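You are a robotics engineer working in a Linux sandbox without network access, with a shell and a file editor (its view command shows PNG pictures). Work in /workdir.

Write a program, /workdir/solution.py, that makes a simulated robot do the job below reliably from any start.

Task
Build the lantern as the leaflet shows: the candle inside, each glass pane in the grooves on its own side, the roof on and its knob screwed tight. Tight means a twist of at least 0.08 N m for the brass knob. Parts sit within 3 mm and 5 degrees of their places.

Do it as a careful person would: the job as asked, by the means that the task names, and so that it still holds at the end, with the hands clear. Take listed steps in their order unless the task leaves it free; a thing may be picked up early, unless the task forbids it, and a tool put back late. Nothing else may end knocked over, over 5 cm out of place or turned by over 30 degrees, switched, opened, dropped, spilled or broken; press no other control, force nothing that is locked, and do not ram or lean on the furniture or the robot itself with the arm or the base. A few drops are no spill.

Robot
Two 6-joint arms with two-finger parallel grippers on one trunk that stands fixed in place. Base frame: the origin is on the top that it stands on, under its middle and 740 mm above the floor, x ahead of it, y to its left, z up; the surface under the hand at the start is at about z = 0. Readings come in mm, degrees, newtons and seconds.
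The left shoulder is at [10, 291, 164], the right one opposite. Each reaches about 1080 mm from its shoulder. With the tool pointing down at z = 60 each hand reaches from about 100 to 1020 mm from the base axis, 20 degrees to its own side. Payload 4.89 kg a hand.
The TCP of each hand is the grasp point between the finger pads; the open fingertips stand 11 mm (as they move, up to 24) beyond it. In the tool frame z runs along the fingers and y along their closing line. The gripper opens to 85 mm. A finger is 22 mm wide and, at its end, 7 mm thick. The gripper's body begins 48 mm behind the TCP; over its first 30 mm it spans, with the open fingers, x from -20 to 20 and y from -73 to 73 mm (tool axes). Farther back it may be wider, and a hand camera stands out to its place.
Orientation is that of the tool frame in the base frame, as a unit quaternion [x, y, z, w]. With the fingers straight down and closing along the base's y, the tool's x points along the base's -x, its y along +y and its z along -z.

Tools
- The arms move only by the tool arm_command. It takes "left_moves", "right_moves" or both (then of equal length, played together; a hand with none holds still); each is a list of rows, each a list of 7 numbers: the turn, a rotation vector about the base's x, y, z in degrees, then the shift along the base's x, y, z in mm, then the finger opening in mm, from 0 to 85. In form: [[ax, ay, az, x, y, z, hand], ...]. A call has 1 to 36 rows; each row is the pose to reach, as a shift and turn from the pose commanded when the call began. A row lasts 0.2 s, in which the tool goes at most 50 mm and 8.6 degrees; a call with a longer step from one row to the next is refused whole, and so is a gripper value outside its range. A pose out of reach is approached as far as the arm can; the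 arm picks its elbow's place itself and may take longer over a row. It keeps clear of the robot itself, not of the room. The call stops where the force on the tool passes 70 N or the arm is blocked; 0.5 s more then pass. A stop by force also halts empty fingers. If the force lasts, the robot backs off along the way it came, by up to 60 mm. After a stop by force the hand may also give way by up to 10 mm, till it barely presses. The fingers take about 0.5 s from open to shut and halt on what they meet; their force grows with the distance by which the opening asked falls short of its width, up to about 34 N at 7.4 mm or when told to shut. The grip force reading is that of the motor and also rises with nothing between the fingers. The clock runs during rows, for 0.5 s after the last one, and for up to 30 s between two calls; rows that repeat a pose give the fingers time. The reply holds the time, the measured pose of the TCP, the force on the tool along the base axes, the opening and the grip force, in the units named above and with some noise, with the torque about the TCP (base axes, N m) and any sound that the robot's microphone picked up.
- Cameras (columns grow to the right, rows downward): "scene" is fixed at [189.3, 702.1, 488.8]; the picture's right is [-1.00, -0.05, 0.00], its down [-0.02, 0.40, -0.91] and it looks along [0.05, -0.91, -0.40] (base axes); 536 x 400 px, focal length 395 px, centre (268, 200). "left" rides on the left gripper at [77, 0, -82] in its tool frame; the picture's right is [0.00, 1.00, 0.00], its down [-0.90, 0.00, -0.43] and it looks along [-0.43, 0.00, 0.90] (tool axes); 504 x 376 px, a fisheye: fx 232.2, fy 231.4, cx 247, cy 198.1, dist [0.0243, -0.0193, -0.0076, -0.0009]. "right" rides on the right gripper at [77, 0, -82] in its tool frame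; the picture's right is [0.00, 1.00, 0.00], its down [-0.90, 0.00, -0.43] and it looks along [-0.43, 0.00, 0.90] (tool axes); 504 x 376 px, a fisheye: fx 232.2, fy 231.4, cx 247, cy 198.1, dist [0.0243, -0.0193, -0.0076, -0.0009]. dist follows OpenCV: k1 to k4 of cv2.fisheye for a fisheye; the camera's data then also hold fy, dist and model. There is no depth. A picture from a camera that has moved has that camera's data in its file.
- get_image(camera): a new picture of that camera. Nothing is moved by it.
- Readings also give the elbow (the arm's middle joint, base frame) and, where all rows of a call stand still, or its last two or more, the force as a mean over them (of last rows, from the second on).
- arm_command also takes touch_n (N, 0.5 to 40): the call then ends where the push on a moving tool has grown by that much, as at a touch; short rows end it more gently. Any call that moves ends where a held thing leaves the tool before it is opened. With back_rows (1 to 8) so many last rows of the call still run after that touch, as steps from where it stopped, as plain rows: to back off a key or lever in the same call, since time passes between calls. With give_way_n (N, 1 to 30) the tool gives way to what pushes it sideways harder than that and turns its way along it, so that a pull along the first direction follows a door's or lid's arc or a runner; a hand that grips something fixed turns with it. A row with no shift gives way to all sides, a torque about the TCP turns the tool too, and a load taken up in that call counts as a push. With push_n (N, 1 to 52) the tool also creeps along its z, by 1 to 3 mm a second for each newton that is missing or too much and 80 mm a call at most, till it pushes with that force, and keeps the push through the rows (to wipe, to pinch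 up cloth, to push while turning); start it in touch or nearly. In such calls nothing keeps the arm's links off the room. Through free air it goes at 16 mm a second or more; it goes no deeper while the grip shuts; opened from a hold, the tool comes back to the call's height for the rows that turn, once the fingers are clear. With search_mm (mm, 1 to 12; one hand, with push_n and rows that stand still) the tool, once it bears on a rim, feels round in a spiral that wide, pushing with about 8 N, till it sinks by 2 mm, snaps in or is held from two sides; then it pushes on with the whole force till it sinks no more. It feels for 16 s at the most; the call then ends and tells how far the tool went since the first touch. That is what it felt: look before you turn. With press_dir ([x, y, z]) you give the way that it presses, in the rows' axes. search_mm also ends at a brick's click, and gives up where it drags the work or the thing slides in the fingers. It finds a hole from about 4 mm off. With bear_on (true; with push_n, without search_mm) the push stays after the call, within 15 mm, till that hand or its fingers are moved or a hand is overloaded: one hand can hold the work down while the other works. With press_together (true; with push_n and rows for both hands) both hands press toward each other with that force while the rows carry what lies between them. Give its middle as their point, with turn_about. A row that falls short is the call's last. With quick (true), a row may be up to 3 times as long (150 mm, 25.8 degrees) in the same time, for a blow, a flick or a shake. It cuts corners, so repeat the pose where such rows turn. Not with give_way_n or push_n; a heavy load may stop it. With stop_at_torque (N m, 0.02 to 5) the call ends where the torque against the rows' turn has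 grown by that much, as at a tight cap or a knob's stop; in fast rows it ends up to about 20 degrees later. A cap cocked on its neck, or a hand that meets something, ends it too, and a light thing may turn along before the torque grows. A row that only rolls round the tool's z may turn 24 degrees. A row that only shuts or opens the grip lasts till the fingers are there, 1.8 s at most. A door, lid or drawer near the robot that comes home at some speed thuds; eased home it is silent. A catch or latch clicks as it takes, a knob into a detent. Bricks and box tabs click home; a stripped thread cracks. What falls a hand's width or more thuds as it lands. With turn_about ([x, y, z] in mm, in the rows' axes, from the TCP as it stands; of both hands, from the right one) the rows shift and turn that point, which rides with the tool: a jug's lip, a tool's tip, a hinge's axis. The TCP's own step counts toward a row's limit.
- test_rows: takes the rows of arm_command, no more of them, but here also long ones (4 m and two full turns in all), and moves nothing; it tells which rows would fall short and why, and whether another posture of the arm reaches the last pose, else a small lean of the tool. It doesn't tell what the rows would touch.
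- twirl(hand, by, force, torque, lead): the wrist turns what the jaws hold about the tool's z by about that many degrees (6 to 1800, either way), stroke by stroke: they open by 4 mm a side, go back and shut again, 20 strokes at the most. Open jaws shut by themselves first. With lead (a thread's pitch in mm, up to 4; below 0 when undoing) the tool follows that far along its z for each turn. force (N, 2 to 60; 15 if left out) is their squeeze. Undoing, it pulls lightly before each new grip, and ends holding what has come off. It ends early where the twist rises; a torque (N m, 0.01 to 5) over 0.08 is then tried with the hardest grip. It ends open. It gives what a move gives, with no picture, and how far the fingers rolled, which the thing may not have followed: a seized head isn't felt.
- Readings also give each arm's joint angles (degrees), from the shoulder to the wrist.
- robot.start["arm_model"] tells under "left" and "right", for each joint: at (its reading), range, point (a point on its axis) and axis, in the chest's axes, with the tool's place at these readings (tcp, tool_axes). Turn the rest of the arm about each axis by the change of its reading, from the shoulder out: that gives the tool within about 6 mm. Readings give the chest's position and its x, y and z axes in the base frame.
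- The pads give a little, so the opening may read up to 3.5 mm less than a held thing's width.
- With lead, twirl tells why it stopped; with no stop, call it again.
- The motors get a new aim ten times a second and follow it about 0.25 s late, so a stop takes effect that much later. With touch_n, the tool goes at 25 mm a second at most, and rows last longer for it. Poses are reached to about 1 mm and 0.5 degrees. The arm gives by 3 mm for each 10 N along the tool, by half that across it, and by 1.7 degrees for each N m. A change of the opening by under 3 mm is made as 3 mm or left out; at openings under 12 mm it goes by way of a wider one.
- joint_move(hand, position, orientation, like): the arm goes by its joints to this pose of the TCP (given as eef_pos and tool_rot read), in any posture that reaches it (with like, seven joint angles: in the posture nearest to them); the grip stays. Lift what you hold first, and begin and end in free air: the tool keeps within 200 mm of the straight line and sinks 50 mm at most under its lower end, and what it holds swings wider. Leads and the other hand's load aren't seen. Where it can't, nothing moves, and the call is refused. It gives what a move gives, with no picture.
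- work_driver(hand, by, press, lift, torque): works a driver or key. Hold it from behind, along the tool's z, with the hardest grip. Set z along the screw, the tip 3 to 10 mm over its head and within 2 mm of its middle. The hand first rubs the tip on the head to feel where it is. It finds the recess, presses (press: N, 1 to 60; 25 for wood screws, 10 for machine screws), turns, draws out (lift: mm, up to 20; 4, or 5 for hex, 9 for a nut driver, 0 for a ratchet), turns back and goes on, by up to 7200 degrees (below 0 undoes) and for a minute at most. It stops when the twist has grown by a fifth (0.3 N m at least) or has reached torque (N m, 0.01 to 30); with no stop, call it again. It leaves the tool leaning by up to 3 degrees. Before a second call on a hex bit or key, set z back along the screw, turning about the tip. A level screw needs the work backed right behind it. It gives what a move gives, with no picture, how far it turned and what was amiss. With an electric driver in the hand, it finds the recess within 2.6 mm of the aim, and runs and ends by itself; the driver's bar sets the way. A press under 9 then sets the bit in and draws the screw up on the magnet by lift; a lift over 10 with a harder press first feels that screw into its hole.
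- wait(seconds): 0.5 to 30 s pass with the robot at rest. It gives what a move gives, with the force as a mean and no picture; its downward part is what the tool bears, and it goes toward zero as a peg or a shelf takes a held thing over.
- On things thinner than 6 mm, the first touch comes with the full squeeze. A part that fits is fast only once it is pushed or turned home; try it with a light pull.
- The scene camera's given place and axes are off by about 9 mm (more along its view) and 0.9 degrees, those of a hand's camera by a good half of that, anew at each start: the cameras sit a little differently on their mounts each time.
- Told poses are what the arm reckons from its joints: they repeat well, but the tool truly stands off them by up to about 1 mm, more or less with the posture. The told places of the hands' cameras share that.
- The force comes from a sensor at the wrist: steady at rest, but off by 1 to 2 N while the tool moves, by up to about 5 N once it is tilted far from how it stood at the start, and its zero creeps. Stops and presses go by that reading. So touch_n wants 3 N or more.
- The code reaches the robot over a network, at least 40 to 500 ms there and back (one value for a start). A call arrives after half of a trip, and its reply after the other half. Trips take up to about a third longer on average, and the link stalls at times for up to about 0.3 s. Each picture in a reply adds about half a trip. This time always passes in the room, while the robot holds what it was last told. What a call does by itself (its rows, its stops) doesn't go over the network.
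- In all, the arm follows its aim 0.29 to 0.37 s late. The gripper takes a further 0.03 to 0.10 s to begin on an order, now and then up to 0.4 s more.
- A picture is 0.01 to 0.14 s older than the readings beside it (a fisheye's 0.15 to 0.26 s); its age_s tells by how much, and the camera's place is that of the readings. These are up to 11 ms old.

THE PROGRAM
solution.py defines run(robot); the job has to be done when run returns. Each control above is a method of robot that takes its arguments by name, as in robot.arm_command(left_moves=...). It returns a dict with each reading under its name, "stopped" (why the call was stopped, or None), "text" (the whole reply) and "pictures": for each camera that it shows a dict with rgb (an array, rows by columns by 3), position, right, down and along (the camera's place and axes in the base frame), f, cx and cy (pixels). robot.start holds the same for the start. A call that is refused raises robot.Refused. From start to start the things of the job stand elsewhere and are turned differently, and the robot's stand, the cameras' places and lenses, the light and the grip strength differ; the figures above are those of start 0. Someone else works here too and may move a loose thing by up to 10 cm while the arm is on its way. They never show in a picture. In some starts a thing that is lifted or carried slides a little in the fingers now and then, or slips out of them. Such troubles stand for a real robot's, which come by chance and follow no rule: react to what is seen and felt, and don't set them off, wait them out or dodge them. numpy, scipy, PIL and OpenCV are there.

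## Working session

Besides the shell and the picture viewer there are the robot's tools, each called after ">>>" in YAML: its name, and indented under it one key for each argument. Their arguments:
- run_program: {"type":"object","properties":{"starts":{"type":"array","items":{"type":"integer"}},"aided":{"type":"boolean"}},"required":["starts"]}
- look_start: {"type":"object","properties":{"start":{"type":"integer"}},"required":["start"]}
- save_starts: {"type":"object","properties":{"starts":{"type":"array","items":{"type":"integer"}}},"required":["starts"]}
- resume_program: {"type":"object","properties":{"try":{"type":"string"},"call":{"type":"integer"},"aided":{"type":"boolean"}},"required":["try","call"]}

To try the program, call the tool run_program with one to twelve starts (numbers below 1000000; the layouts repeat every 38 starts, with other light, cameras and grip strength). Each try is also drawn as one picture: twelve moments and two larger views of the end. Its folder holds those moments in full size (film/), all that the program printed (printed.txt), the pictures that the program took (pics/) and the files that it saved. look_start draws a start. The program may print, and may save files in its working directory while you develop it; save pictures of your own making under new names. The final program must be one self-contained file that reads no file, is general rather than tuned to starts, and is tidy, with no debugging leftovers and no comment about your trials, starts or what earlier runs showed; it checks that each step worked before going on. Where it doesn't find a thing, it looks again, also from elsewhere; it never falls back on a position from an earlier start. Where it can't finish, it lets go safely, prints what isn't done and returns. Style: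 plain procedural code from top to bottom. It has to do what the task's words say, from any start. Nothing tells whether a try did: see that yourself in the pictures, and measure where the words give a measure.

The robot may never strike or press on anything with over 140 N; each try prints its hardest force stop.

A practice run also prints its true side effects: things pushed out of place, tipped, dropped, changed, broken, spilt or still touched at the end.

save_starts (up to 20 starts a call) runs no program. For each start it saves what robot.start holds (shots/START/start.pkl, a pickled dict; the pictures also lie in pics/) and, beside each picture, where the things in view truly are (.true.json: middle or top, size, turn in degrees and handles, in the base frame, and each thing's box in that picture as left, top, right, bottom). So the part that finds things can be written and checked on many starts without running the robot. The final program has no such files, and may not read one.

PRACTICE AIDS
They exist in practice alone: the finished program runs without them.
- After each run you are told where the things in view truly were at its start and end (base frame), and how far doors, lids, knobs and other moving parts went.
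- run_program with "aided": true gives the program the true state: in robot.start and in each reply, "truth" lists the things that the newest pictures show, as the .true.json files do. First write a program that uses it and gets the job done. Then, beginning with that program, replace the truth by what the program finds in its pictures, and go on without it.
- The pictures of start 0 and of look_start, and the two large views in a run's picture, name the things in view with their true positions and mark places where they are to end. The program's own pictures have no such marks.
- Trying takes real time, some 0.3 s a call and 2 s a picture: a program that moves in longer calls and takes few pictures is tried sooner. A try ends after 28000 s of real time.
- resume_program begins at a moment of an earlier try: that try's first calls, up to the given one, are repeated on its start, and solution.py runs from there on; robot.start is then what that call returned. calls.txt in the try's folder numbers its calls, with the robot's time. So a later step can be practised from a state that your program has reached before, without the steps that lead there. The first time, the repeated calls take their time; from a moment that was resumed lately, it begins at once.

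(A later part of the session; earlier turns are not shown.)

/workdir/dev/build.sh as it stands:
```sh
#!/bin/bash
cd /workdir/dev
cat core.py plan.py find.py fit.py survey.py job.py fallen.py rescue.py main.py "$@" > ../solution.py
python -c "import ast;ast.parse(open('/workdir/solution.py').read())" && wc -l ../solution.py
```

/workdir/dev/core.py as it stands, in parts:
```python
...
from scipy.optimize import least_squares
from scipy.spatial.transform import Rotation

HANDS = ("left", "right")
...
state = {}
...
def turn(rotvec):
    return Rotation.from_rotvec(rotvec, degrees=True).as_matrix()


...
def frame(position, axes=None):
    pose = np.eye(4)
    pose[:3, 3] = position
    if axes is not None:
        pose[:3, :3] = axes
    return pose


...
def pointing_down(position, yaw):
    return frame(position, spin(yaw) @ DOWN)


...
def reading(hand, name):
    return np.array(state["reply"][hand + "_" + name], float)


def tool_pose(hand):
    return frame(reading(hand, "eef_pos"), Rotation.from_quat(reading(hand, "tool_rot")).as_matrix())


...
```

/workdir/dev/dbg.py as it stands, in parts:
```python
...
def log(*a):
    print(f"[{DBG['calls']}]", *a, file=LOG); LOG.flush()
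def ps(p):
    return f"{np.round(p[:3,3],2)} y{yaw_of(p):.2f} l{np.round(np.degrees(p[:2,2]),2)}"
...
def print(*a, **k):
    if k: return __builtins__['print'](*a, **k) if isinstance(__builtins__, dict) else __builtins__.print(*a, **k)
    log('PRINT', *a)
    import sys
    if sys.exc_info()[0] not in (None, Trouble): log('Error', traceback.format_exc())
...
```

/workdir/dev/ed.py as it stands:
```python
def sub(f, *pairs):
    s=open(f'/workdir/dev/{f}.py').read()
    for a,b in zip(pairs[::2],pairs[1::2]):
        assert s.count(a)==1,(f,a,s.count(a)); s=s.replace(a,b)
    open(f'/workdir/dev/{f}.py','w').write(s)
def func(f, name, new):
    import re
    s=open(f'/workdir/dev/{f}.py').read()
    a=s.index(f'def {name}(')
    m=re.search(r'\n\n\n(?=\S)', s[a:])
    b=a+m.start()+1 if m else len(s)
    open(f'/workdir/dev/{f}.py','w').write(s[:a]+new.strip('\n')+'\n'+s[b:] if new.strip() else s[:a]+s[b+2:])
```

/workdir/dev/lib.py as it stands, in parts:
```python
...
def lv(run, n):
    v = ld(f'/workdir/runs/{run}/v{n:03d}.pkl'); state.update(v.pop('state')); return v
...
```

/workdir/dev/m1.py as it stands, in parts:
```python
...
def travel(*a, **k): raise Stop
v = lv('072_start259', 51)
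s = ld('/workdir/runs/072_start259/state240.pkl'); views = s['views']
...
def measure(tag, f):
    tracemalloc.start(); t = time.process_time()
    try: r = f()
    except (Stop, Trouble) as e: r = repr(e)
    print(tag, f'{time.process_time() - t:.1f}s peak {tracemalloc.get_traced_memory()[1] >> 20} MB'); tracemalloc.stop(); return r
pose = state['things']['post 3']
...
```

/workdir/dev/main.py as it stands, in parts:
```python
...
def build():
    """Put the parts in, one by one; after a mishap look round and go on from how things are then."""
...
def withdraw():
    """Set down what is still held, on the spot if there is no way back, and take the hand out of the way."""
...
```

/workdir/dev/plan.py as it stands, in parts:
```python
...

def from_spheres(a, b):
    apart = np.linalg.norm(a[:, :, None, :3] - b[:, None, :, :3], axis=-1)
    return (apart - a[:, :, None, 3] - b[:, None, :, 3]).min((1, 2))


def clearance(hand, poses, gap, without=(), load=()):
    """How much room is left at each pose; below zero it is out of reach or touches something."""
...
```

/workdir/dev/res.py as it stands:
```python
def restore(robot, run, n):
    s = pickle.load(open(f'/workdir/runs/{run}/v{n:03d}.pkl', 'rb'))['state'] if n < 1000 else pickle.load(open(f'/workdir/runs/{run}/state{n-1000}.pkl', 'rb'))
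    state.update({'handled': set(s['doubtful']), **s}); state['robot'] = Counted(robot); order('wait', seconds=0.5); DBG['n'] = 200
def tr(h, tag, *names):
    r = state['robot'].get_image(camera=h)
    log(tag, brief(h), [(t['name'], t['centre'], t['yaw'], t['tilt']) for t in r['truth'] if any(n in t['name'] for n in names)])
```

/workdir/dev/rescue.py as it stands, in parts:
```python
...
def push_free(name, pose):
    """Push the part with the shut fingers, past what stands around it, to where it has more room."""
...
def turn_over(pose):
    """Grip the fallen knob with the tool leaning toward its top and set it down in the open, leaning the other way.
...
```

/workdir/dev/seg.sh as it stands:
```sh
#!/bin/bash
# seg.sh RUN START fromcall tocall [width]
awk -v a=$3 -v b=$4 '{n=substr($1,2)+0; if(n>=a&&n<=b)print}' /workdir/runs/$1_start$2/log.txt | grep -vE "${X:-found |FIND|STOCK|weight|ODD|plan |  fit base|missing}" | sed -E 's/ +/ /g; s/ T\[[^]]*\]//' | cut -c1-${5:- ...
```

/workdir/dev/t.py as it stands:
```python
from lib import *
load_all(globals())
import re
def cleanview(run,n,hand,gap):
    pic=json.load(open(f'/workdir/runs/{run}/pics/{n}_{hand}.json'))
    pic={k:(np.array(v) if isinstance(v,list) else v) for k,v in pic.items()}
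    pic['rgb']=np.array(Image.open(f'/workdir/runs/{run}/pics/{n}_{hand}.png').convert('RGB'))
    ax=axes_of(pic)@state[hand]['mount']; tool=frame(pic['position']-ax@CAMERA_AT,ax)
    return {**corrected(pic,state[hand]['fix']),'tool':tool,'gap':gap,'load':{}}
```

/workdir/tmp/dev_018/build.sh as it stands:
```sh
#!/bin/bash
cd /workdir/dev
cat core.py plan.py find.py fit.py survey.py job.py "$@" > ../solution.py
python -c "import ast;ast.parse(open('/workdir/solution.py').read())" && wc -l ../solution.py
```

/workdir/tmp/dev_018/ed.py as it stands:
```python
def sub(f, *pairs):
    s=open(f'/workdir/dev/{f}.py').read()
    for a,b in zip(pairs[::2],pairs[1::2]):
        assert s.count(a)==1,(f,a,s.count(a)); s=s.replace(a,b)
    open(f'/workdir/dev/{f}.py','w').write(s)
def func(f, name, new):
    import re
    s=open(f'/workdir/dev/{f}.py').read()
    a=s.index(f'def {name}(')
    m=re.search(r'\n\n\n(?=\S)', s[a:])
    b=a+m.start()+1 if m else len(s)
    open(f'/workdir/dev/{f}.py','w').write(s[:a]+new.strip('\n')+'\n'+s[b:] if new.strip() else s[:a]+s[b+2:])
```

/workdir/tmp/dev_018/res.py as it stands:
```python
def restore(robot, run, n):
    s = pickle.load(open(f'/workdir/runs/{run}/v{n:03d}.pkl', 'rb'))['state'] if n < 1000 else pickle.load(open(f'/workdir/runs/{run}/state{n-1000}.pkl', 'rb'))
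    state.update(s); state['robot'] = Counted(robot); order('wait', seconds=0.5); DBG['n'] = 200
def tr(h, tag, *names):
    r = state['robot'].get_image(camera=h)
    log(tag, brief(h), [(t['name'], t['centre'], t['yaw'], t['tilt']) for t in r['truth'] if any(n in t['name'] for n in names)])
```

```bash
cd /workdir; cat dev/job.py
```

```text
# ---------------------------------------------------------------- choosing how to move a part

# Where a part is gripped, at which turns of the hand, how wide it is there and how far the fingers open for it.
GRIP_HEIGHT = {"candle": 28.5, "post": 110, "pane": 94, "roof": 56, "knob": 26}
GRIP_EVERY = {"candle": 15, "post": 90, "pane": 180, "roof": 15, "knob": 15}
WIDTH = {"candle": 37, "post": 16, "pane": 3, "roof": 28, "knob": 25.5}
OPENING = {"candle": 58, "post": 36, "pane": 24, "roof": 50, "knob": 45}
# How deep it goes in, from how high its place is looked at, the force of a touch, the step of a search,
# and how far above its seat it counts as in.
DEPTH = {"candle": 7, "post": 18, "pane": 112, "roof": 9, "knob": 5}
LOOK_FROM = {"candle": 15, "post": 65, "pane": 30, "roof": 20, "knob": 15}
TOUCH = {"candle": 4, "post": 7, "pane": 5, "roof": 6, "knob": 4}
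PLAY = {"candle": 1.2, "post": 1.8, "pane": 1.2, "roof": 1.1, "knob": 1.1}
SHORTFALL = {"candle": 4, "post": 6, "pane": 10, "roof": 3, "knob": 1.8}
# Leeways for look_at_load(), and the offsets that are tried when a part does not go in at once.
JUST_GRIPPED, CARRIED, JUST_SOUNDED, SOUNDED = (1.2, 0.3, 0.02), (0.4, 6, 0.6), (0.4, 0.5, 1.5), (0.4, 0.5, 0.6)
SEARCHES = ([(0, 0), (1.2, 0), (-1.2, 0), (0, 0.8), (0, -0.8), (0, 0)],
            [(0, 0), (2.4, 0), (-2.4, 0), (1, 1), (-1, -1), (1, -1), (-1, 1), (0, 1.8), (0, -1.8), (0, 0)])


def grips_of(name):
    """Poses of the tool, in the part's frame, at which it can hold the part; each with how awkward that is."""
    return [(abs(lean) + 10 * (name == "roof" and yaw % 90 > 0),
             pointing_down([0, 0, GRIP_HEIGHT[kind(name)] - 12], yaw)
             @ frame([0, 0, 0], turn([0, lean, 0])) @ frame(-12 * UP))
            for lean in (0, -15, 15, -28) for yaw in range(0, 360, GRIP_EVERY[kind(name)])]


def places_of(name, first_side=None):
    """Poses in the base's frame at which the part is where it belongs."""
    if kind(name) == "post":
        return free_sockets()
    if kind(name) == "pane":
        side = 90 * (PANES.index(name) + (state["first side"] if first_side is None else first_side))
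        return [standing(spin(side) @ vec(0, -45, 22), side + flip) for flip in (0, 180)]
    height = {"candle": 22, "roof": 125, "knob": 184}[name]
    return [standing(height * UP, yaw) for yaw in range(0, 360, 90 if name == "roof" else 60)]


def column_room(hand, poses, name, grips):
    """Room for the hand on its way straight between each of the poses and the height at which it carries the part."""
    level, gap = travel_height(GRIP_HEIGHT[kind(name)]), OPENING[kind(name)]
    lower = [shifted(pose, UP * t * max(0, level - pose[2, 3])) for pose in poses for t in (0, 0.25, 0.55)]
    loads = [load_spheres(name, grip) for grip in grips]
    return np.minimum(clearance(hand, lower, gap, [name]).reshape(-1, 3).min(1),
                      clearance(hand, [raised(pose, level) for pose in poses], gap, [name], loads))


def worth_of(room):
    """Room counts up to 12 mm; a lack of it that is more than the margins of the arm's model rules a way out."""
    return min(room, 12, 10 * room + 45)


def turn_cost(a, b):
    return 0.008 * abs(wrap(heading(a[:3, 1]) - heading(b[:3, 1])))


def best_place(hand, name, grip, places):
    """Merit of the best of the places for a part that is held with this grip, and that place."""
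    poses = [state["things"]["base"] @ place @ grip for place in places]
    room = column_room(hand, poses, name, [grip])
    merits = [worth_of(r) - turn_cost(pose, pointing_down([0, 0, 0], 0)) for r, pose in zip(room, poses)]
    return max(merits), places[int(np.argmax(merits))]


def best_grip(name, places):
    """Merit of the best way to take the part to one of the places, with the hand and the grip for it."""
    best = (-np.inf, None, None)
    for hand in HANDS:
        grips = grips_of(name)
        poses = [state["things"][name] @ grip for _, grip in grips]
        rooms = column_room(hand, poses, name, [grip for _, grip in grips])
        merits = [worth_of(room) - 0.4 * cost - turn_cost(pose, state[hand]["aim"]) - (state[hand]["aim"][2, 3] > 600) * 2
                  - 4 * min(2, sum(gap_between(pose, failed)[1] < 20 for failed in state["failed grips"]))
                  for room, (cost, _), pose in zip(rooms, grips, poses)]
        for k in np.argsort(merits)[::-1]:
            if merits[k] > best[0]:
                shortage = min(0, best_place(hand, name, grips[k][1], places)[0] - 10)
                best = max(best, (merits[k] + shortage, hand, grips[k][1]), key=lambda way: way[0])
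    return best


def roomiest(hand, poses):
    """The first of the poses that leaves the hand enough room, or else the one that leaves most."""
    load = load_of(hand)
    poses = [raised(pose, travel_height(hang_of(pose, load))) for pose in poses]
    return poses[int(np.argmax(np.minimum(clearance(hand, poses, state[hand]["gap"], load=load), 10)))]


def level_shift(pose, x, y):
    """The tool's pose shifted along the level directions of its own x and y."""
    across = pose[:3, 1] * [1, 1, 0]
    return shifted(pose, x * np.cross(UP, across) + y * across)


# ---------------------------------------------------------------- taking a part

def locate(name, views, shift, least=0.35):
    """Correct the pose of a thing that stands about where it was last seen."""
    pose, shares = fit_edges(views, name, state["things"][name], spread_of(name, shift))
    if shares[-1] < least or shares[0] < 0.6 * least:
        raise Trouble(f"the {name} is not where it was")
    record(name, pose)
    return pose


def holds(hand):
    return abs(reading(hand, "finger_gap") - state[hand]["held"]["width"]) < 2


def check_hold(hand):
    if not holds(hand):
        raise Trouble(f"the {state[hand]['held']['name']} is not between the fingers")


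def look_at_load(hand, leeway=CARRIED):
    """Take a picture and correct from it how the part sits in the fingers.

    leeway is how far it may be off their middle, have slid down and have swung; a short part swings more.
    """
    check_hold(hand)
    held, view = state[hand]["held"], look(hand)
    name, across = held["name"], view["tool"][:3, 1]
    pose = view["load"][name]
    pads = frame(apply(pose, UP * (GRIP_HEIGHT[kind(name)] - 10)), np.stack([np.cross(across, UP), across, UP], 1))
    x, z, pitch = leeway
    if kind(name) in ENDS:
        pose = fit_ends(view, name, pose, pads, vec(x, z, pitch))
    else:
        yaw, pitch = float(name == "roof"), 8 * pitch * (name != "knob")
        starts = [moved(pose, pads, [0, 0, dz], [0, angle, 0])
                  for dz, angle in ((0, 0), (-z, 0), (0, 2 * pitch), (0, -2 * pitch))]
        slid, better = max((fit_edges([view], name, start, (x, 0.4, z, 0.3, pitch, 4 * yaw), (10, 5, 2.5, 1.5), pads)
                            for start in starts), key=lambda fit: fit[1][0])
        pose, share = fit_edges([view], name, pose, (x, 0.4, 0.3, 0.2, 0.1, yaw), (2.5, 1.5), pads)
        if better[0] > share[0] + 0.1:
            pose = slid
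    held["grip"] = np.linalg.inv(pose) @ view["tool"]
    view["load"][name] = pose
    return view


def upright_grip(pose, grip):
    """The tool's pose for a grip on a part that leans a little: at its place on the part, but not leaning with it."""
    return frame(apply(pose, grip[:3, 3]), spin(yaw_of(pose)) @ grip[:3, :3])


def approach(hand, name, grip):
    """Look at the part from aside and from above; returns its pose and that of the tool for this grip."""
    things, on_table = state["things"], not state[OTHER[hand]]["held"]
    goal, least = things[name] @ grip, 0.35 if on_table else 0.22
    travel(hand, roomiest(hand, [level_shift(goal, x, y) for x in (-30, 0, 30) for y in (65, -65)]), gap=OPENING[kind(name)])
    views = [look(hand)]
    if on_table:
        seen = refine(name, things[name], views)[0]
        things[name] = seen @ standing([0, 0, 0], 90 * round(wrap(yaw_of(things[name]) - yaw_of(seen)) / 90))
    travel(hand, shifted(upright_grip(locate(name, views, 2, least), grip), 52 * UP))
    views.append(look(hand))
    if on_table and kind(name) in HOLDER:
        things[name] = best_fit(views, name, things[name], 4)[0]
    pose = locate(name, views if kind(name) == "pane" else views[1:], 2, least)
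    if kind(name) == "post":
        things[name] = turn_to_grooves(views, pose)
    return things[name], upright_grip(pose, grip)


def weight_on(hand):
    order("wait", seconds=0.6)
    return -reading(hand, "wrist_force")[2]


def grasp(hand, name, pose, goal, origin):
    """Come down over the part to the goal and shut the fingers; origin is where it can be set down again."""
    settle(hand, shifted(goal, 45 * UP), np.zeros(3), 0.7)
    state[hand]["unloaded"] = weight_on(hand)
    go(hand, shifted(state[hand]["aim"], -45 * UP), step=5, touch_n=6)
    state["handled"].add(name)
    go(hand, gap=0, rest=2)
    state[hand]["held"] = {"name": name, "grip": centred(tool_pose(hand), pose, name), "from": origin,
                           "width": WIDTH[kind(name)], "by top": True}


def take(name):
    """Grip the part in the way that suits its place best, and lift it; a post is first twisted loose in its rack."""
    things = state["things"]
    if name == PANES[0]:
        state["first side"] = max(range(4), key=lambda side: min(
            best_grip(pane, places_of(pane, side))[0] for pane in PANES if pane in things))
    for _ in range(2):
        merit, hand, grip = best_grip(name, places_of(name))
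        if merit < -32 and in_holder(things[name]):
            raise Trouble(f"no arm can get at the {name}")
        if merit < -32:
            push_free(name, things[name])
        state["hand"] = hand
        state["failed grips"].append(things[name] @ grip)
        pose, goal = approach(hand, name, grip)
        if best_place(hand, name, np.linalg.inv(pose) @ goal, places_of(name))[0] > min(merit, 4):
            break
    grasp(hand, name, pose, goal, goal)
    origin = state[hand]["aim"]
    things.pop(name)
    look_at_load(hand, JUST_GRIPPED)
    if kind(name) == "post":
        go(hand, *[moved(origin, pose, [0, 0, 0], [0, 0, yaw]) for yaw in np.repeat((3, -3, 1.5, 0), 3)])
    go(hand, shifted(origin, 24 * UP), step=4, rest=0)
    if kind(name) in HOLDER and weight_on(hand) - state[hand]["unloaded"] > 2.9:
        move(hand, origin, step=4, touch_n=6)
        let_go(hand)
        raise Trouble(f"the {HOLDER[kind(name)]} came up with the {name}")
    check_hold(hand)
    state["failed grips"].clear()


def let_go(hand):
    """Open the fingers a little wider than what is between them."""
    state[hand]["held"] = None
    move(hand, shifted(state[hand]["aim"], 0.6 * UP), gap=min(85.0, float(reading(hand, "finger_gap")) + 17), rest=2)


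def set_down(hand):
    """Take the held part back to where it came from and leave it there."""
    origin = state[hand]["held"]["from"]
    travel(hand, shifted(origin, 25 * UP))
    move(hand, shifted(origin, -2 * UP), step=2, touch_n=4)
    let_go(hand)
    go(hand, shifted(state[hand]["aim"], 40 * UP), step=15)


def centred(tool, pose, name):
    """The grip on a part that stood at the pose, once the pads have centred and straightened it."""
    grip = np.linalg.inv(pose) @ tool
    across = grip[:3, 1] * [1, 1, 0]
    if kind(name) in ("post", "pane"):
        across = np.round(across)
    across /= np.linalg.norm(across)
    axes = turn(np.degrees(np.cross(grip[:3, 1], across))) @ grip[:3, :3]
    return frame(grip[:3, 3] - across * (grip[:3, 3] @ across), axes)


# ---------------------------------------------------------------- putting a part in

def settle(hand, goal, point, tolerance):
    """Bring a point that rides with the tool over its goal, trying out the arm's small steps."""
    aim, lags, tried = goal, [], []
    for _ in range(6):
        go(hand, aim)
        reached = apply(tool_pose(hand), point)
        error = np.linalg.norm((reached - apply(goal, point))[:2])
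        if error < tolerance:
            return
        tried.append((error, aim))
        lags.append((reached - apply(aim, point)) * [1, 1, 0])
        aim = shifted(goal, -np.mean(lags, 0))
    go(hand, min(tried, key=lambda entry: entry[0])[1])


def seat_for(name, place, views):
    """Where the part has to go: a pane between its two posts as they stand, any other part by the base."""
    seat = state["things"]["base"] @ place
    if kind(name) != "pane":
        return seat
    tops = []
    for post in sorted(POSTS, key=lambda post: np.linalg.norm(state["things"][post][:3, 3] - seat[:3, 3]))[:2]:
        pose, _ = fit_edges(views, post, state["things"][post], (0.3, 0.3, 0, 0.25, 0.25, 1), (2, 1.5))
        tops.append(apply(pose, 130 * UP))
    yaw = yaw_of(seat) + wrap(heading(tops[1] - tops[0]) - yaw_of(seat), 180)
    return standing(at_height(np.mean(tops, 0), seat[2, 3]), yaw)


def way_in(hand, name, seat):
    """Poses of the tool that take the part from just above the rim to a little below its seat.

    A pane dips one corner into its groove first, eases that post outward and levels out. It then weaves
    to and fro, so that an edge that rides on the lip of its groove drops in.
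    """
    grip, depth = state[hand]["held"]["grip"], DEPTH[kind(name)]
    poses = [shifted(seat, UP * (depth + 5)) @ grip]
    if kind(name) == "pane":
        entries = [[seat @ frame([side * (41 + x), 0, depth + z], turn([0, side * tilt, 0]))
                    @ frame([-41 * side, 0, 0]) @ grip
                    for x, z, tilt in ((-1.8, 5, 6), (-1.8, -5, 6), (1.6, -5, 6), (1.6, -5, 0), (0, -7, 0))]
                   for side in (1, -1)]
        stages = max(entries, key=lambda stages: clearance(hand, stages[:2], 3).min())
        poses = stages[:1] + [pose for a, b in zip(stages, stages[1:]) for pose in steps_between(a, b, 1.2, 0.8)]
        poses += [seat @ frame([0, 2.5 * np.sin(k * np.pi / 6), depth - 7 - k]) @ grip for k in range(1, 25)]
        depth -= 36
    heights = np.r_[np.arange(depth + 4, depth - 6, -1), np.arange(depth - 6, 10, -3), np.arange(min(depth - 6, 10), -6, -1)]
    return poses + [shifted(seat, UP * height) @ grip for height in heights]


def sink(hand, name, seat, poses):
    """Lower the part through the poses till it touches; returns how far above its seat it is then."""
    grip = state[hand]["held"]["grip"]
    settle(hand, poses[0], np.linalg.inv(grip)[:3, 3], 0.3)
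    lag = (state[hand]["aim"] - poses[0])[:3, 3]
    move(hand, *[shifted(pose, lag) for pose in poses[1:]], rest=0, touch_n=TOUCH[kind(name)])
    check_hold(hand)
    return (tool_pose(hand) @ np.linalg.inv(grip))[2, 3] - seat[2, 3]


def sound(hand):
    """Touch a free spot of the table with the foot of the held part, to feel how far it has slid in the fingers."""
    arm, held = state[hand], state[hand]["held"]
    part = arm["aim"] @ np.linalg.inv(held["grip"])
    poses = [standing(spot, yaw_of(part)) @ held["grip"] for spot in lattice(range(120, 481, 40), range(-280, 281, 40), [0])]
    rooms = clearance(hand, [shifted(pose, rise * UP) for pose in poses for rise in (0, 50, 110)],
                      arm["gap"], load=load_of(hand))
    merits = [min(room, 25) - 0.03 * gap_between(pose, part)[0] for room, pose in zip(rooms.reshape(-1, 3).min(1), poses)]
    goal = poses[np.argmax(merits)]
    travel(hand, shifted(goal, 30 * UP))
    if not move(hand, shifted(goal, -55 * UP), step=1, touch_n=4):
        raise Trouble(f"the {held['name']} does not touch the table")
    check_hold(hand)
    held["grip"] = shifted(held["grip"], UP * (tool_pose(hand) @ np.linalg.inv(held["grip"]))[2, 3])
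    go(hand, shifted(arm["aim"], 60 * UP), step=15)
    look_at_load(hand, JUST_SOUNDED)


def hover(hand, name, place, leeway):
    """Hold the part just above its place, a long one a little aside, and take a picture."""
    base = state["things"]["base"]
    above = shifted(base @ place @ state[hand]["held"]["grip"], UP * (DEPTH[kind(name)] + LOOK_FROM[kind(name)]))
    asides = [level_shift(above, 0, side * 14 * (kind(name) in ENDS)) for side in (1, -1)]
    travel(hand, min(asides, key=lambda pose: gap_between(pose, base)[0]))
    return look_at_load(hand, leeway)


def feel_in(hand, name, place, search):
    """Look from close by and try the offsets of the search in turn; returns whether the part has gone in."""
    held, depth, long = state[hand]["held"], DEPTH[kind(name)], kind(name) in ENDS
    views = [hover(hand, name, place, CARRIED)]
    if long and (search is not SEARCHES[0] or held["grip"][2, 3] > GRIP_HEIGHT[kind(name)] + 4):
        sound(hand)
        views = [hover(hand, name, place, SOUNDED)]
    if name != "roof":
        locate("base", views, 1.0, 0.3)
    seat, rim = seat_for(name, place, views), depth
    way = way_in(hand, name, seat)
    top = at_level(way[0], state[hand]["aim"][2, 3])
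    go(hand, top, rest=0)
    if long and move(hand, way[0], step=4, rest=0, touch_n=TOUCH[kind(name)]):
        go(hand, top, step=4)
        return False
    for x, y in PLAY[kind(name)] * np.array(search):
        poses = [level_shift(pose, x, y) for pose in way]
        above = sink(hand, name, seat, poses)
        if above < rim - depth + SHORTFALL[kind(name)]:
            return True
        rim = max(rim, above)
        go(hand, raised(state[hand]["aim"], poses[0][2, 3]), step=4, rest=0)
        if kind(name) == "pane" and above < depth - 15:
            break
    return False


def shows(name, pose, view):
    """Whether the picture shows the part at the pose: a pane by its colour, any other part by its edges."""
    if kind(name) == "pane":
        points = apply(pose, lattice([-28, -14, 0, 14, 28], [0], [40, 70, 98]))
        seen = votes([view], points[None], blocks(state["things"], [name]))
        return seen[..., COLOURS.index(COLOUR_OF[name])].mean() > 0.12
    spread, reaches = ((2, 2, 1.5, 0, 0, 0), (5, 2.5, 1.5)) if name == "knob" else (spread_of(name, 2), (3, 1.5))
    found, share = fit_edges([view], name, pose, spread, reaches)
    return share[0] > 0.45 and gap_between(found, pose)[0] < 5


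def confirm(hand, name, place, above):
    """Look at the part's place from above it, at a pane's from beside that, and count the part in if it is there."""
    things = state["things"]
    things[name] = things["base"] @ place
    if kind(name) == "pane":
        above = roomiest(hand, sorted([level_shift(above, 0, y) for y in (65, -65)],
                                      key=lambda pose: -gap_between(pose, things["base"])[0]))
    travel(hand, above)
    if not shows(name, things[name], look(hand)):
        raise Trouble(f"the {name} is not to be seen in its place")
    state["built"][name] = place


def put(hand):
    """Carry the held part to the lantern, feel it into its place, let go and see that it has stayed there."""
    things, held = state["things"], state[hand]["held"]
    name = held["name"]
    place = best_place(hand, name, held["grip"], places_of(name))[1]
    back = -150 if name == "roof" else -60
    for search in SEARCHES:
        centre = frame(things["base"][:3, 3], (things["base"] @ place @ held["grip"])[:3, :3])
        shifts = ((back, 0), (back, 60), (back, -60), (0, back), (0, -back), (0, 0))
        travel(hand, roomiest(hand, [level_shift(centre, x, y) for x, y in shifts]))
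        locate("base", [look_at_load(hand)], 4)
        if feel_in(hand, name, place, search):
            break
    else:
        raise Trouble(f"the {name} does not go in")
    let_go(hand)
    go(hand, shifted(state[hand]["aim"], 52 * UP), step=15)
    confirm(hand, name, place, state[hand]["aim"])


def tighten(hand):
    """Screw the knob down till the wrist feels it go tight."""
    things, built = state["things"], state["built"]
    for _ in range(6):
        poses = [pointing_down(things["knob"][:3, 3] + UP * GRIP_HEIGHT["knob"], yaw) for yaw in range(0, 360, 30)]
        room = np.minimum(column_room(hand, poses, "knob", []), 60)
        goal = poses[int(np.argmax(room + np.roll(room, 2) + np.roll(room, -2)))]
        travel(hand, shifted(goal, 45 * UP), gap=OPENING["knob"])
        view = look(hand)
        locate("base", [view], 4)
        if not shows("knob", things["knob"], view):
            del built["knob"]
            raise Trouble("the knob is not on the roof")
        goal = frame(things["knob"][:3, 3] + UP * GRIP_HEIGHT["knob"], goal[:3, :3])
        settle(hand, shifted(goal, 30 * UP), np.zeros(3), 0.4)
        go(hand, shifted(state[hand]["aim"], -31 * UP), step=5, touch_n=6)
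        reply = order("twirl", hand=hand, by=900, force=15, torque=0.12, lead=1.0)
        state[hand].update(aim=tool_pose(hand), gap=OPENING["knob"])
        built["knob"] = raised(shifted(built["knob"], -UP * abs(reply.get("fingers rolled", 0)) / 360), 178)
        record("base", things["base"])
        go(hand, shifted(state[hand]["aim"], 45 * UP), step=15)
        if "torque asked for" in (reply["stopped"] or ""):
            state["tight"] = True
            return
    raise Trouble("the knob does not go tight")
```

```bash
cd /workdir/dev; cp plan.py ../tmp/plan_072.py; cat > tmp_edit.py <<'EOF'
from ed import *
func('plan', 'from_spheres', '''def from_spheres(rows, others):
    """Least distance of each row of spheres from its row of the others."""
    others = np.broadcast_to(others, (len(rows), *others.shape[1:]))
    return np.array([(cdist(a[:, :3], b[:, :3]) - a[:, 3:] - b[:, 3]).min() for a, b in zip(rows, others)])
''')
sub('core', 'from scipy.spatial.transform import Rotation\n', 'from scipy.spatial.distance import cdist\nfrom scipy.spatial.transform import Rotation\n')
EOF
PYTHONPATH=.:$PYTHONPATH python tmp_edit.py; diff ../tmp/plan_072.py plan.py
cat > m2.py <<'EOF'
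import resource, time, tracemalloc
exec(open('t.py').read())
class Stop(Exception): pass
def travel(*a, **k): print(a[0], ps(a[1])); raise Stop
v = lv('072_start259', 51)
def measure(tag, f):
    tracemalloc.start(); t = time.process_time()
    try: r = f()
    except (Stop, Trouble) as e: r = repr(e)
    print(tag, f'{time.process_time() - t:.1f}s peak {tracemalloc.get_traced_memory()[1] >> 20} MB'); tracemalloc.stop(); return r
rng = np.random.default_rng(0)
poses = [pointing_down([rng.uniform(0, 500), rng.uniform(-400, 400), rng.uniform(20, 400)], rng.uniform(-180, 180)) for _ in range(300)]
new = [clearance(h, poses, 40) for h in HANDS]
keep = from_spheres
def from_spheres(a, b):
    apart = np.linalg.norm(a[:, :, None, :3] - b[:, None, :, :3], axis=-1)
    return (apart - a[:, :, None, 3] - b[:, None, :, 3]).min((1, 2))
print('diff', np.abs(np.array(new) - [clearance(h, poses, 40) for h in HANDS]).max())
from_spheres = keep
pose = state['things']['post 3']
print(measure('push', lambda: push_free('post 3', pose)))
knob = state['things']['knob'] @ frame([0, 0, 10], turn([0, 90, 0]))
print(measure('turn', lambda: turn_over(knob)))
EOF
PYTHONPATH=.:$PYTHONPATH python m2.py
```

```text
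87,89c87,90
< def from_spheres(a, b):
<     apart = np.linalg.norm(a[:, :, None, :3] - b[:, None, :, :3], axis=-1)
<     return (apart - a[:, :, None, 3] - b[:, None, :, 3]).min((1, 2))
---
> def from_spheres(rows, others):
>     """Least distance of each row of spheres from its row of the others."""
>     others = np.broadcast_to(others, (len(rows), *others.shape[1:]))
>     return np.array([(cdist(a[:, :3], b[:, :3]) - a[:, 3:] - b[:, 3]).min() for a, b in zip(rows, others)])
diff 0.0
left [114.53 132.32  91.92] y149.01 l[16.14 19.24]
push 9.7s peak 17 MB
Stop()
right [417.67 193.38  73.57] y-0.00 l[-26.9   0. ]
turn 2.0s peak 4 MB
Stop()
```

```bash
cd /workdir; dev/seg.sh 072 315 325 365 | cut -c1-230 | head -50; echo; dev/seg.sh 072 318 255 290 | cut -c1-260 | head -40
```

```text
[326] ends yellow pane v59 d[0.3 0.8] pitch -0.3 | err [-0.2 0.6 2.5] yaw -0.1 tilt 0
[326] fit post 4 v[59] s0.3 q[0.94] d[-0.02 0.13 0. ] r[ 0.08 -0. 0.24] [233.51 169.8 4. ] y142.02 l[0.05 0.06] | err [-0.4 -0.1 -0. ] yaw 0.0 tilt 0
[326] fit post 3 v[59] s0.3 q[0.82] d[ 0.1 -0.12 0. ] r[ 0.01 -0. 0.12] [162.7 225.58 4. ] y-128.10 l[-0.01 0.01] | err [-0.3 0.6 -0. ] yaw -0.1 tilt 0
[332] peck yellow pane off [-0.1 0. ] -> above 2.5 l t647.0 p[198.0, 197.8, 116.4] F[-0.2, -0.4, -0.1] gap 2.8
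[338] shows yellow pane True 0.5133689839572193
[338] TAKE green pane cpu 76
[340] PRINT At the green pane: no free way for the left arm.

[255] fit post 4 v[48] s2 q[0.78] d[ 0.6 -0.5 0. ] r[ 0. 0. -0.03] [278.9 113.2 4. ] y-178.69 l[0. 0.] | err [ 0.9 -0.8 0. ] yaw 0.3 tilt 0
[255] shows post 4 True False
[255] TAKE red pane cpu 69
[259] fit red pane v[49] s2 q[0.85] d[ 0.01 -0.23 0. ] r[-0.13 0. -0.01] [228.07 305.33 5.95] y105.41 l[0.54 0.02] | err [ 1.6 0.3 -0.1] yaw -0.6 tilt 2
[263] fit red pane v[49, 50] s4 q[0.84 0.83] d[ 0. -0.42 0. ] r[-0.33 0. 0.19] [228.47 305.44 5.95] y105.60 l[ 0.22 -0.06] | err [ 1.7 0.4 -0.1] yaw -0.4 tilt 2
[263] fit red pane v[49, 50] s4 q[0.84 0.82] d[-0.01 -4.29 0. ] r[-0.26 0. 0.18] [228.35 305.39 5.95] y105.60 l[ 0.28 -0.05] | err [ 1.6 0.3 -0.1] yaw -0.4 tilt 2
[263] fit red pane v[49, 50] s4 q[0.85 0.82] d[-0.03 3.36 0. ] r[-0.45 0. 0.2 ] [228.7 305.47 5.94] y105.61 l[ 0.1 -0.1] | err [ 1.8 0.4 -0.1] yaw -0.4 tilt 2
[263] fit red pane v[49, 50] s4 q[0.85 0.83] d[-0.04 -0.44 0. ] r[-0.35 0. -5.79] [228.5 305.45 5.95] y105.62 l[ 0.21 -0.09] | err [ 1.7 0.4 -0.1] yaw -0.4 tilt 2
[263] fit red pane v[49, 50] s4 q[0.8 0.81] d[-0.15 0.71 0. ] r[0.28 0. 6.18] [227.39 305.06 5.96] y105.59 l[0.81 0.08] | err [ 1.1 0.1 -0. ] yaw -0.4 tilt 2
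[263] fit red pane v[49, 50] s2 q[0.84 0.82] d[ 0.02 0.05 -0. ] r[ 0.03 0. -0.02] [228.44 305.46 5.95] y105.61 l[ 0.23 -0.08] | err [ 1.7 0.4 -0.1] yaw -0.4 tilt 2
[267] PRINT At the red pane: the left arm stopped: it fell short.
```

```bash
cd /workdir; grep -nE "PRINT|TAKE|plan|STOP|STOCK|PUT" runs/072_start315/log.txt | tail -22 | cut -c1-200; echo; grep -nE "PRINT|TAKE|plan|STOP|STOCK|PUT" runs/072_start318/log.txt | sed -n 14,30p | cut -c1-200; sed -n 20,150p dev/core.py
```

```text
164:[281] PUT left grip [ 0.49  0.   93.97] y0.00 l[-0.09 -0.  ]
173:[302] TAKE yellow pane cpu 73
174:[302]   plan yellow pane 11.8 left lean 0
186:[318] PUT left grip [ 0.25  0.   93.93] y-180.00 l[0.19 0.  ]
195:[338] TAKE green pane cpu 76
196:[338]   plan green pane 5.6 left lean 15
197:[340] PRINT At the green pane: no free way for the left arm.
198:[340] STOCK l t661.8 p[189.8, 170.0, 639.7] F[-0.3, 0.3, -1.0] T[-0.04, -0.03, 0.0] gap 20.0 None
206:[375] TAKE green pane cpu 93
207:[375]   plan green pane 5.3 right lean 15
219:[391] PUT right grip [-3.92  0.   93.4 ] y-0.00 l[15.02  0.  ]
228:[417] TAKE blue pane cpu 95
229:[417]   plan blue pane 11.8 right lean 0
241:[433] PUT right grip [ 0.31 -0.   94.48] y180.00 l[-0.26 -0.  ]
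250:[459] TAKE roof cpu 97
251:[459]   plan roof 11.9 right lean 0
261:[474] PUT right grip [-0.09 -0.14 56.36] y90.05 l[-0.03  0.26]
276:[496] TAKE knob cpu 99
277:[496]   plan knob 11.6 right lean 0
287:[511] PUT right grip [ 0.96 -0.08 25.9 ] y149.87 l[-0.31  0.18]
314:[566] STOP twirl the twist at the wrist rose to the torque asked for
316:[569] PRINT The lantern is built and its knob is tight.

119:[215]   plan post 4 11.8 left lean 0
132:[232] PUT left grip [  0.    -0.84 109.8 ] y-90.00 l[-0.   -0.09]
140:[255] TAKE red pane cpu 69
141:[255]   plan yellow pane 12.0 left lean 0
142:[255]   plan green pane -10.7 right lean 15
143:[255]   plan blue pane 11.9 left lean 0
144:[255]   plan yellow pane 12.0 left lean 0
145:[255]   plan green pane -10.7 right lean 15
146:[255]   plan blue pane 11.9 left lean 0
147:[255]   plan yellow pane 12.0 left lean 0
148:[255]   plan green pane -10.7 right lean 15
149:[255]   plan blue pane 11.9 left lean 0
150:[255]   plan yellow pane 12.0 left lean 0
151:[255]   plan green pane -10.7 right lean 15
152:[255]   plan blue pane 11.9 left lean 0
162:[267] PRINT At the red pane: the left arm stopped: it fell short.
163:[267] STOCK l t429.9 p[228.7, 305.8, 116.1] F[0.3, -0.3, -0.4] T[0.04, 0.06, -0.01] gap 24.4 None
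UP = np.array([0.0, 0.0, 1.0])
CAMERA_AT = np.array([77.0, 0.0, -82.0])

PANES = ("red pane", "yellow pane", "green pane", "blue pane")
POSTS = ("post 1", "post 2", "post 3", "post 4")
PARTS = ("candle", *POSTS, *PANES, "roof", "knob")
COLOURS = ("red", "yellow", "green", "blue", "white", "dark", "walnut", "copper", "brass", "wood")
COLOUR_OF = {"candle": "white", **dict.fromkeys(POSTS, "walnut"), **dict(zip(PANES, COLOURS)),
             "roof": "copper", "knob": "brass"}

# What is known of the robot and the table; begin() fills it in.
state = {}


class Trouble(Exception):
    """A step did not work out."""


# ---------------------------------------------------------------- geometry

def vec(*values):
    return np.array(values, float)


def at_height(point, z):
    return vec(point[0], point[1], z)


def wrap(angle, period=360.0):
    return (angle + period / 2) % period - period / 2


def turn(rotvec):
    return Rotation.from_rotvec(rotvec, degrees=True).as_matrix()


def turn_of(matrix):
    return Rotation.from_matrix(matrix).as_rotvec(degrees=True)


def spin(yaw):
    return turn([0.0, 0.0, yaw])


def heading(direction):
    return float(np.degrees(np.arctan2(direction[1], direction[0])))


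def frame(position, axes=None):
    pose = np.eye(4)
    pose[:3, 3] = position
    if axes is not None:
        pose[:3, :3] = axes
    return pose


def standing(position, yaw=0.0):
    return frame(position, spin(yaw))


def pointing_down(position, yaw):
    return frame(position, spin(yaw) @ DOWN)


def shifted(pose, shift):
    return frame(pose[:3, 3] + shift, pose[:3, :3])


def moved(pose, about, shift, rotvec):
    """The pose, shifted along and turned about the axes of another frame."""
    return about @ frame(shift, turn(rotvec)) @ np.linalg.inv(about) @ pose


def at_level(pose, z):
    return frame(at_height(pose[:3, 3], z), pose[:3, :3])


def raised(pose, z):
    """The pose, lifted to the height z if it is below it."""
    return at_level(pose, max(z, pose[2, 3]))


def apply(pose, points):
    return np.asarray(points, float) @ pose[:3, :3].T + pose[:3, 3]


def ring(radius, z, count=8, first=0.0):
    angles = np.radians(first + 360 * np.arange(count) / count)
    return np.stack([radius * np.cos(angles), radius * np.sin(angles), np.full(count, float(z))], 1)


def lattice(*axes):
    return np.array(list(product(*axes)), float)


def yaw_of(pose):
    return heading(pose[:3, 0])


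def lean_of(pose):
    return float(np.degrees(np.arccos(min(1.0, abs(pose[2, 2])))))


SOCKETS = [standing(spin(yaw) @ vec(-45, -45, 4), yaw) for yaw in (0, 90, 180, 270)]


def gap_between(a, b):
    return np.linalg.norm(a[:3, 3] - b[:3, 3]), np.linalg.norm(turn_of(a[:3, :3] @ b[:3, :3].T))


# ---------------------------------------------------------------- moving the arms

def order(method, **arguments):
    try:
        state["reply"] = getattr(state["robot"], method)(**arguments)
    except state["robot"].Refused as refusal:
        raise Trouble(f"the robot refused a move: {refusal}")
    return state["reply"]


def reading(hand, name):
    return np.array(state["reply"][hand + "_" + name], float)


def tool_pose(hand):
    return frame(reading(hand, "eef_pos"), Rotation.from_quat(reading(hand, "tool_rot")).as_matrix())


def row_to(aim, pose, gap):
    rotation = turn_of(pose[:3, :3] @ aim[:3, :3].T)
    return [float(v) for v in (*rotation, *(pose[:3, 3] - aim[:3, 3]), gap)]
```

```bash
cd /workdir; sed -n 150,215p dev/core.py; sed -n 162,190p runs/072_start318/log.txt | cut -c1-200 | grep -v " fit \| found "; sed -n 262,269p runs/072_start318/calls.txt; grep -l "fell short" runs/0[5-7]*/log.txt runs/06[69]*/printed.txt; grep -l "no free way" runs/0[5-7]*/log.txt runs/06[69]*/printed.txt
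```

```text
    return [float(v) for v in (*rotation, *(pose[:3, 3] - aim[:3, 3]), gap)]


def steps_between(a, b, step, swing=8.0):
    rotation = turn_of(b[:3, :3] @ a[:3, :3].T)
    shift = b[:3, 3] - a[:3, 3]
    count = max(1, int(np.ceil(max(np.linalg.norm(shift) / step, np.linalg.norm(rotation) / swing))))
    return [frame(a[:3, 3] + shift * k / count, turn(rotation * k / count) @ a[:3, :3])
            for k in range(1, count + 1)]


def move(hand, *poses, gap=None, step=40.0, rest=1, **options):
    """Take the tool through the poses in straight lines; returns why it stopped, or None."""
    arm = state[hand]
    arm["gap"] = arm["gap"] if gap is None else gap
    path = [arm["aim"]]
    for pose in poses or [arm["aim"]]:
        path += steps_between(path[-1], pose, step)
    path = path[1:] + [path[-1]] * rest
    for first in range(0, len(path), 36):
        part = path[first:first + 36]
        rows = [row_to(arm["aim"], pose, arm["gap"]) for pose in part]
        reply = order("arm_command", **{hand + "_moves": rows}, **options)
        off, twist = gap_between(tool_pose(hand), part[-1])
        short = off > 6 or twist > 3
        if reply["stopped"] or short:
            arm["aim"] = tool_pose(hand)
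            return reply["stopped"] or "it fell short"
        arm["aim"] = part[-1]
    return None


def go(hand, *poses, **options):
    reason = move(hand, *poses, **options)
    if reason:
        raise Trouble(f"the {hand} arm stopped: {reason}")


# ---------------------------------------------------------------- cameras

def axes_of(picture):
    u, _, v = np.linalg.svd(np.stack([picture["right"], picture["down"], picture["along"]], 1))
    return u @ v


def corrected(picture, fix):
    """The camera of a picture with the found errors of its mount and lens taken out."""
    return {"rgb": picture["rgb"], "picture": picture,
            "pose": frame(picture["position"], axes_of(picture)) @ frame(fix[:3], turn(fix[3:6])),
            "focal": vec(picture["f"], picture["fy"]) * (1 + fix[6] / 100),
            "centre": vec(picture["cx"], picture["cy"]) + fix[7:9],
            "dist": np.asarray(picture["dist"], float) + [fix[9] / 100, 0, 0, 0]}


def project(view, points):
    local = (np.asarray(points, float) - view["pose"][:3, 3]) @ view["pose"][:3, :3]
    radius = np.hypot(local[..., 0], local[..., 1]) + 1e-9
    angle = np.arctan2(radius, local[..., 2])
    bent = angle * np.polyval([*view["dist"][::-1], 1], np.minimum(angle, 1.35) ** 2)
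    return view["centre"] + view["focal"] * local[..., :2] * (bent / radius)[..., None]


def rays(view, pixels):
    flat = (np.asarray(pixels, float) - view["centre"]) / view["focal"]
    bent = np.linalg.norm(flat, axis=-1) + 1e-9
    angle = bent
[267] PRINT At the red pane: the left arm stopped: it fell short.
[267] STOCK l t429.9 p[228.7, 305.8, 116.1] F[0.3, -0.3, -0.4] T[0.04, 0.06, -0.01] gap 24.4 None
[302] FIND [51, 52, 53, 54, 55, 56, 57, 58]
[302] missing []
[302] TAKE red pane cpu 91
[302]   plan yellow pane 9.3 left lean 0
[302]   plan green pane -8.9 right lean 15
[302]   plan blue pane 11.3 right lean 0
[302]   plan yellow pane 9.3 left lean 0
[302]   plan green pane -8.9 right lean 15
[302]   plan blue pane 11.3 right lean 0
[302]   plan yellow pane 9.3 left lean 0
[302]   plan green pane -8.9 right lean 15
[302]   plan blue pane 11.3 right lean 0
[302]   plan yellow pane 9.3 left lean 0
[302]   plan green pane -8.9 right lean 15
[302]   plan blue pane 11.3 right lean 0
262 423.7 s wait
263 423.7 s get_image
264 425.4 s arm_command
265 426.6 s arm_command
266 427.7 s wait
267 429.9 s arm_command
268 431.4 s wait
269 432.7 s arm_command
runs/052_start162/log.txt
runs/056_start189/log.txt
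runs/072_start318/log.txt
runs/069_start316/printed.txt
runs/069_start318/printed.txt
runs/052_start163/log.txt
runs/059_start201/log.txt
runs/065_start239/log.txt
runs/072_start315/log.txt
runs/066_start306/printed.txt
runs/069_start315/printed.txt
```

```bash
cd /workdir/dev; cat > y.py <<'EOF'
def run(robot):
    try:
        restore(robot,'072_start259',1240)
        for h in HANDS: state[h].update(aim=tool_pose(h), gap=float(reading(h,'finger_gap')), held=None)
        build(); withdraw(); log('END ok', state['tight'])
    except Exception: log('END crash',traceback.format_exc())
EOF
./build.sh dbg.py res.py y.py
```

```text
2042 ../solution.py
```

>>> resume_program:
  try: "072_start259"
  call: 240
  aided: true

```text
start 259: the program ran to its end; ended at 473 s after 25 calls; force stops 0; side effects: none; picture: runs/073_start259/film.png
truly, at the start (base frame, mm): lantern base middle [180.0, 137.0, 15.0], turned 170.0 degrees; grooved post middle [370.0, -81.0, 71.0], turned 106.0 degrees; grooved post middle [382.0, -127.0, 71.0], turned -164.0 degrees; grooved post middle [395.0, -173.0, 71.0], turned 106.0 degrees; grooved post middle [408.0, -220.0, 71.0], turned -164.0 degrees; battery candle middle [251.0, -18.0, 17.0], turned -118.0 degrees; glass pane middle [248.0, 314.0, 60.0], turned -89.0 degrees; glass pane middle [382.0, 392.0, 60.0], turned -112.0 degrees; glass pane middle [246.0, 428.0, 60.0], turned -89.0 degrees; glass pane middle [341.0, 285.0, 60.0], turned -112.0 degrees; copper roof middle [169.0, -218.0, 32.0], turned 24.0 degrees; brass knob middle [370.0, 193.0, 13.0], turned -44.0 degrees; lantern leaflet middle [626.0, 25.0, 133.0], turned -102.0 degrees; post holder middle [389.0, -150.0, 11.0], turned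 -74.0 degrees; pane holder middle [362.0, 338.0, 10.0], turned -112.0 degrees; picture slat middle [415.0, 885.0, 54.0], turned -90.0 degrees
truly, at the end (base frame, mm): lantern base middle [181.0, 136.0, 15.0], turned 170.0 degrees; grooved post middle [180.0, 80.0, 30.0], turned 51.0 degrees; grooved post middle [218.0, 84.0, 69.0], turned 80.0 degrees; grooved post middle [233.0, 173.0, 69.0], turned 170.0 degrees; grooved post middle [408.0, -220.0, 71.0], turned -164.0 degrees; battery candle middle [181.0, 136.0, 39.0], turned -98.0 degrees; glass pane middle [248.0, 314.0, 60.0], turned -89.0 degrees; glass pane middle [382.0, 392.0, 60.0], turned -112.0 degrees; glass pane middle [246.0, 428.0, 60.0], turned -89.0 degrees; glass pane middle [341.0, 285.0, 60.0], turned -112.0 degrees; copper roof middle [169.0, -218.0, 32.0], turned 24.0 degrees; brass knob middle [370.0, 193.0, 13.0], turned -44.0 degrees; lantern leaflet middle [626.0, 25.0, 133.0], turned -102.0 degrees; post holder middle [389.0, -150.0, 11.0], turned -74.0 degrees
```

```bash
cd /workdir; cat runs/073_start259/log.txt | cut -c1-220 | tail -50; cat runs/073_start259/printed.txt | tail
```

```text
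[1] SPOT post 3 [180.  80.  38.] yaw 138 score 0.88
[2] PRINT At the post 3: the robot refused a move: 85.1 is not a number from 0 to 85.
[2] STOCK l t418.1 p[190.0, 170.6, 640.1] F[0.3, -0.4, -0.2] T[0.03, 0.05, 0.01] gap 16.8 None
[4] PRINT At the post 3: the robot refused a move: 85.1 is not a number from 0 to 85.
[4] STOCK l t450.1 p[190.0, 170.6, 640.1] F[0.3, -0.6, -0.1] T[0.07, 0.04, 0.01] gap 16.8 None
[6] PRINT At the post 3: the robot refused a move: 85.1 is not a number from 0 to 85.
[6] STOCK l t452.2 p[190.0, 170.6, 640.1] F[0.1, -0.5, -0.2] T[0.05, 0.03, 0.0] gap 16.8 None
[8] PRINT At the post 3: the robot refused a move: 85.1 is not a number from 0 to 85.
[8] STOCK l t454.4 p[190.0, 170.6, 640.1] F[0.3, -0.6, -0.3] T[0.05, 0.04, 0.0] gap 16.8 None
[10] PRINT At the post 3: the robot refused a move: 85.1 is not a number from 0 to 85.
[10] STOCK l t456.5 p[190.0, 170.6, 640.1] F[0.0, -0.6, -0.1] T[0.06, 0.01, 0.01] gap 16.8 None
[12] PRINT At the post 3: the robot refused a move: 85.1 is not a number from 0 to 85.
[12] STOCK l t458.6 p[190.0, 170.6, 640.1] F[0.2, -0.7, -0.2] T[0.07, 0.04, 0.01] gap 16.8 None
[14] PRINT At the post 3: the robot refused a move: 85.1 is not a number from 0 to 85.
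[14] STOCK l t460.6 p[190.0, 170.6, 640.1] F[0.1, -0.6, -0.1] T[0.05, 0.01, 0.01] gap 16.8 None
[16] PRINT At the post 3: the robot refused a move: 85.1 is not a number from 0 to 85.
[16] STOCK l t462.7 p[190.0, 170.6, 640.1] F[0.3, -0.7, -0.3] T[0.07, 0.04, 0.01] gap 16.8 None
[18] PRINT At the post 3: the robot refused a move: 85.1 is not a number from 0 to 85.
[18] STOCK l t464.8 p[190.0, 170.6, 640.1] F[0.1, -0.7, -0.2] T[0.08, 0.02, 0.0] gap 16.8 None
[20] PRINT At the post 3: the robot refused a move: 85.1 is not a number from 0 to 85.
[20] STOCK l t466.8 p[190.0, 170.6, 640.1] F[0.0, -0.7, -0.3] T[0.07, 0.01, 0.0] gap 16.8 None
[22] PRINT At the post 3: the robot refused a move: 85.1 is not a number from 0 to 85.
[22] STOCK l t468.9 p[190.0, 170.6, 640.1] F[0.0, -0.6, -0.3] T[0.06, 0.01, 0.01] gap 16.8 None
[24] PRINT At the post 3: the robot refused a move: 85.1 is not a number from 0 to 85.
[25] END ok False
```

```bash
cd /workdir/dev; sed -i "s/gap=float(reading(h,'finger_gap'))/gap=min(85.0,float(reading(h,'finger_gap')))/" y.py; ./build.sh dbg.py res.py y.py
```

```text
2042 ../solution.py
```

>>> resume_program:
  try: "072_start259"
  call: 240
  aided: true

```text
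start 259: the program ran to its end; ended at 1399 s after 453 calls; force stops 0; side effects: none; picture: runs/074_start259/film.png
truly, at the start (base frame, mm): lantern base middle [180.0, 137.0, 15.0], turned 170.0 degrees; grooved post middle [370.0, -81.0, 71.0], turned 106.0 degrees; grooved post middle [382.0, -127.0, 71.0], turned -164.0 degrees; grooved post middle [395.0, -173.0, 71.0], turned 106.0 degrees; grooved post middle [408.0, -220.0, 71.0], turned -164.0 degrees; battery candle middle [251.0, -18.0, 17.0], turned -118.0 degrees; glass pane middle [248.0, 314.0, 60.0], turned -89.0 degrees; glass pane middle [382.0, 392.0, 60.0], turned -112.0 degrees; glass pane middle [246.0, 428.0, 60.0], turned -89.0 degrees; glass pane middle [341.0, 285.0, 60.0], turned -112.0 degrees; copper roof middle [169.0, -218.0, 32.0], turned 24.0 degrees; brass knob middle [370.0, 193.0, 13.0], turned -44.0 degrees; lantern leaflet middle [626.0, 25.0, 133.0], turned -102.0 degrees; post holder middle [389.0, -150.0, 11.0], turned -74.0 degrees; pane holder middle [362.0, 338.0, 10.0], turned -112.0 degrees; picture slat middle [415.0, 885.0, 54.0], turned -90.0 degrees
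truly, at the end (base frame, mm): lantern base middle [181.0, 137.0, 15.0], turned 170.0 degrees; grooved post middle [128.0, 100.0, 69.0], turned -10.0 degrees; grooved post middle [217.0, 84.0, 69.0], turned 80.0 degrees; glass pane middle [172.0, 92.0, 76.0], turned 170.0 degrees; copper roof middle [181.0, 137.0, 157.0], turned -10.0 degrees; brass knob middle [181.0, 137.0, 191.0], turned -23.0 degrees
```

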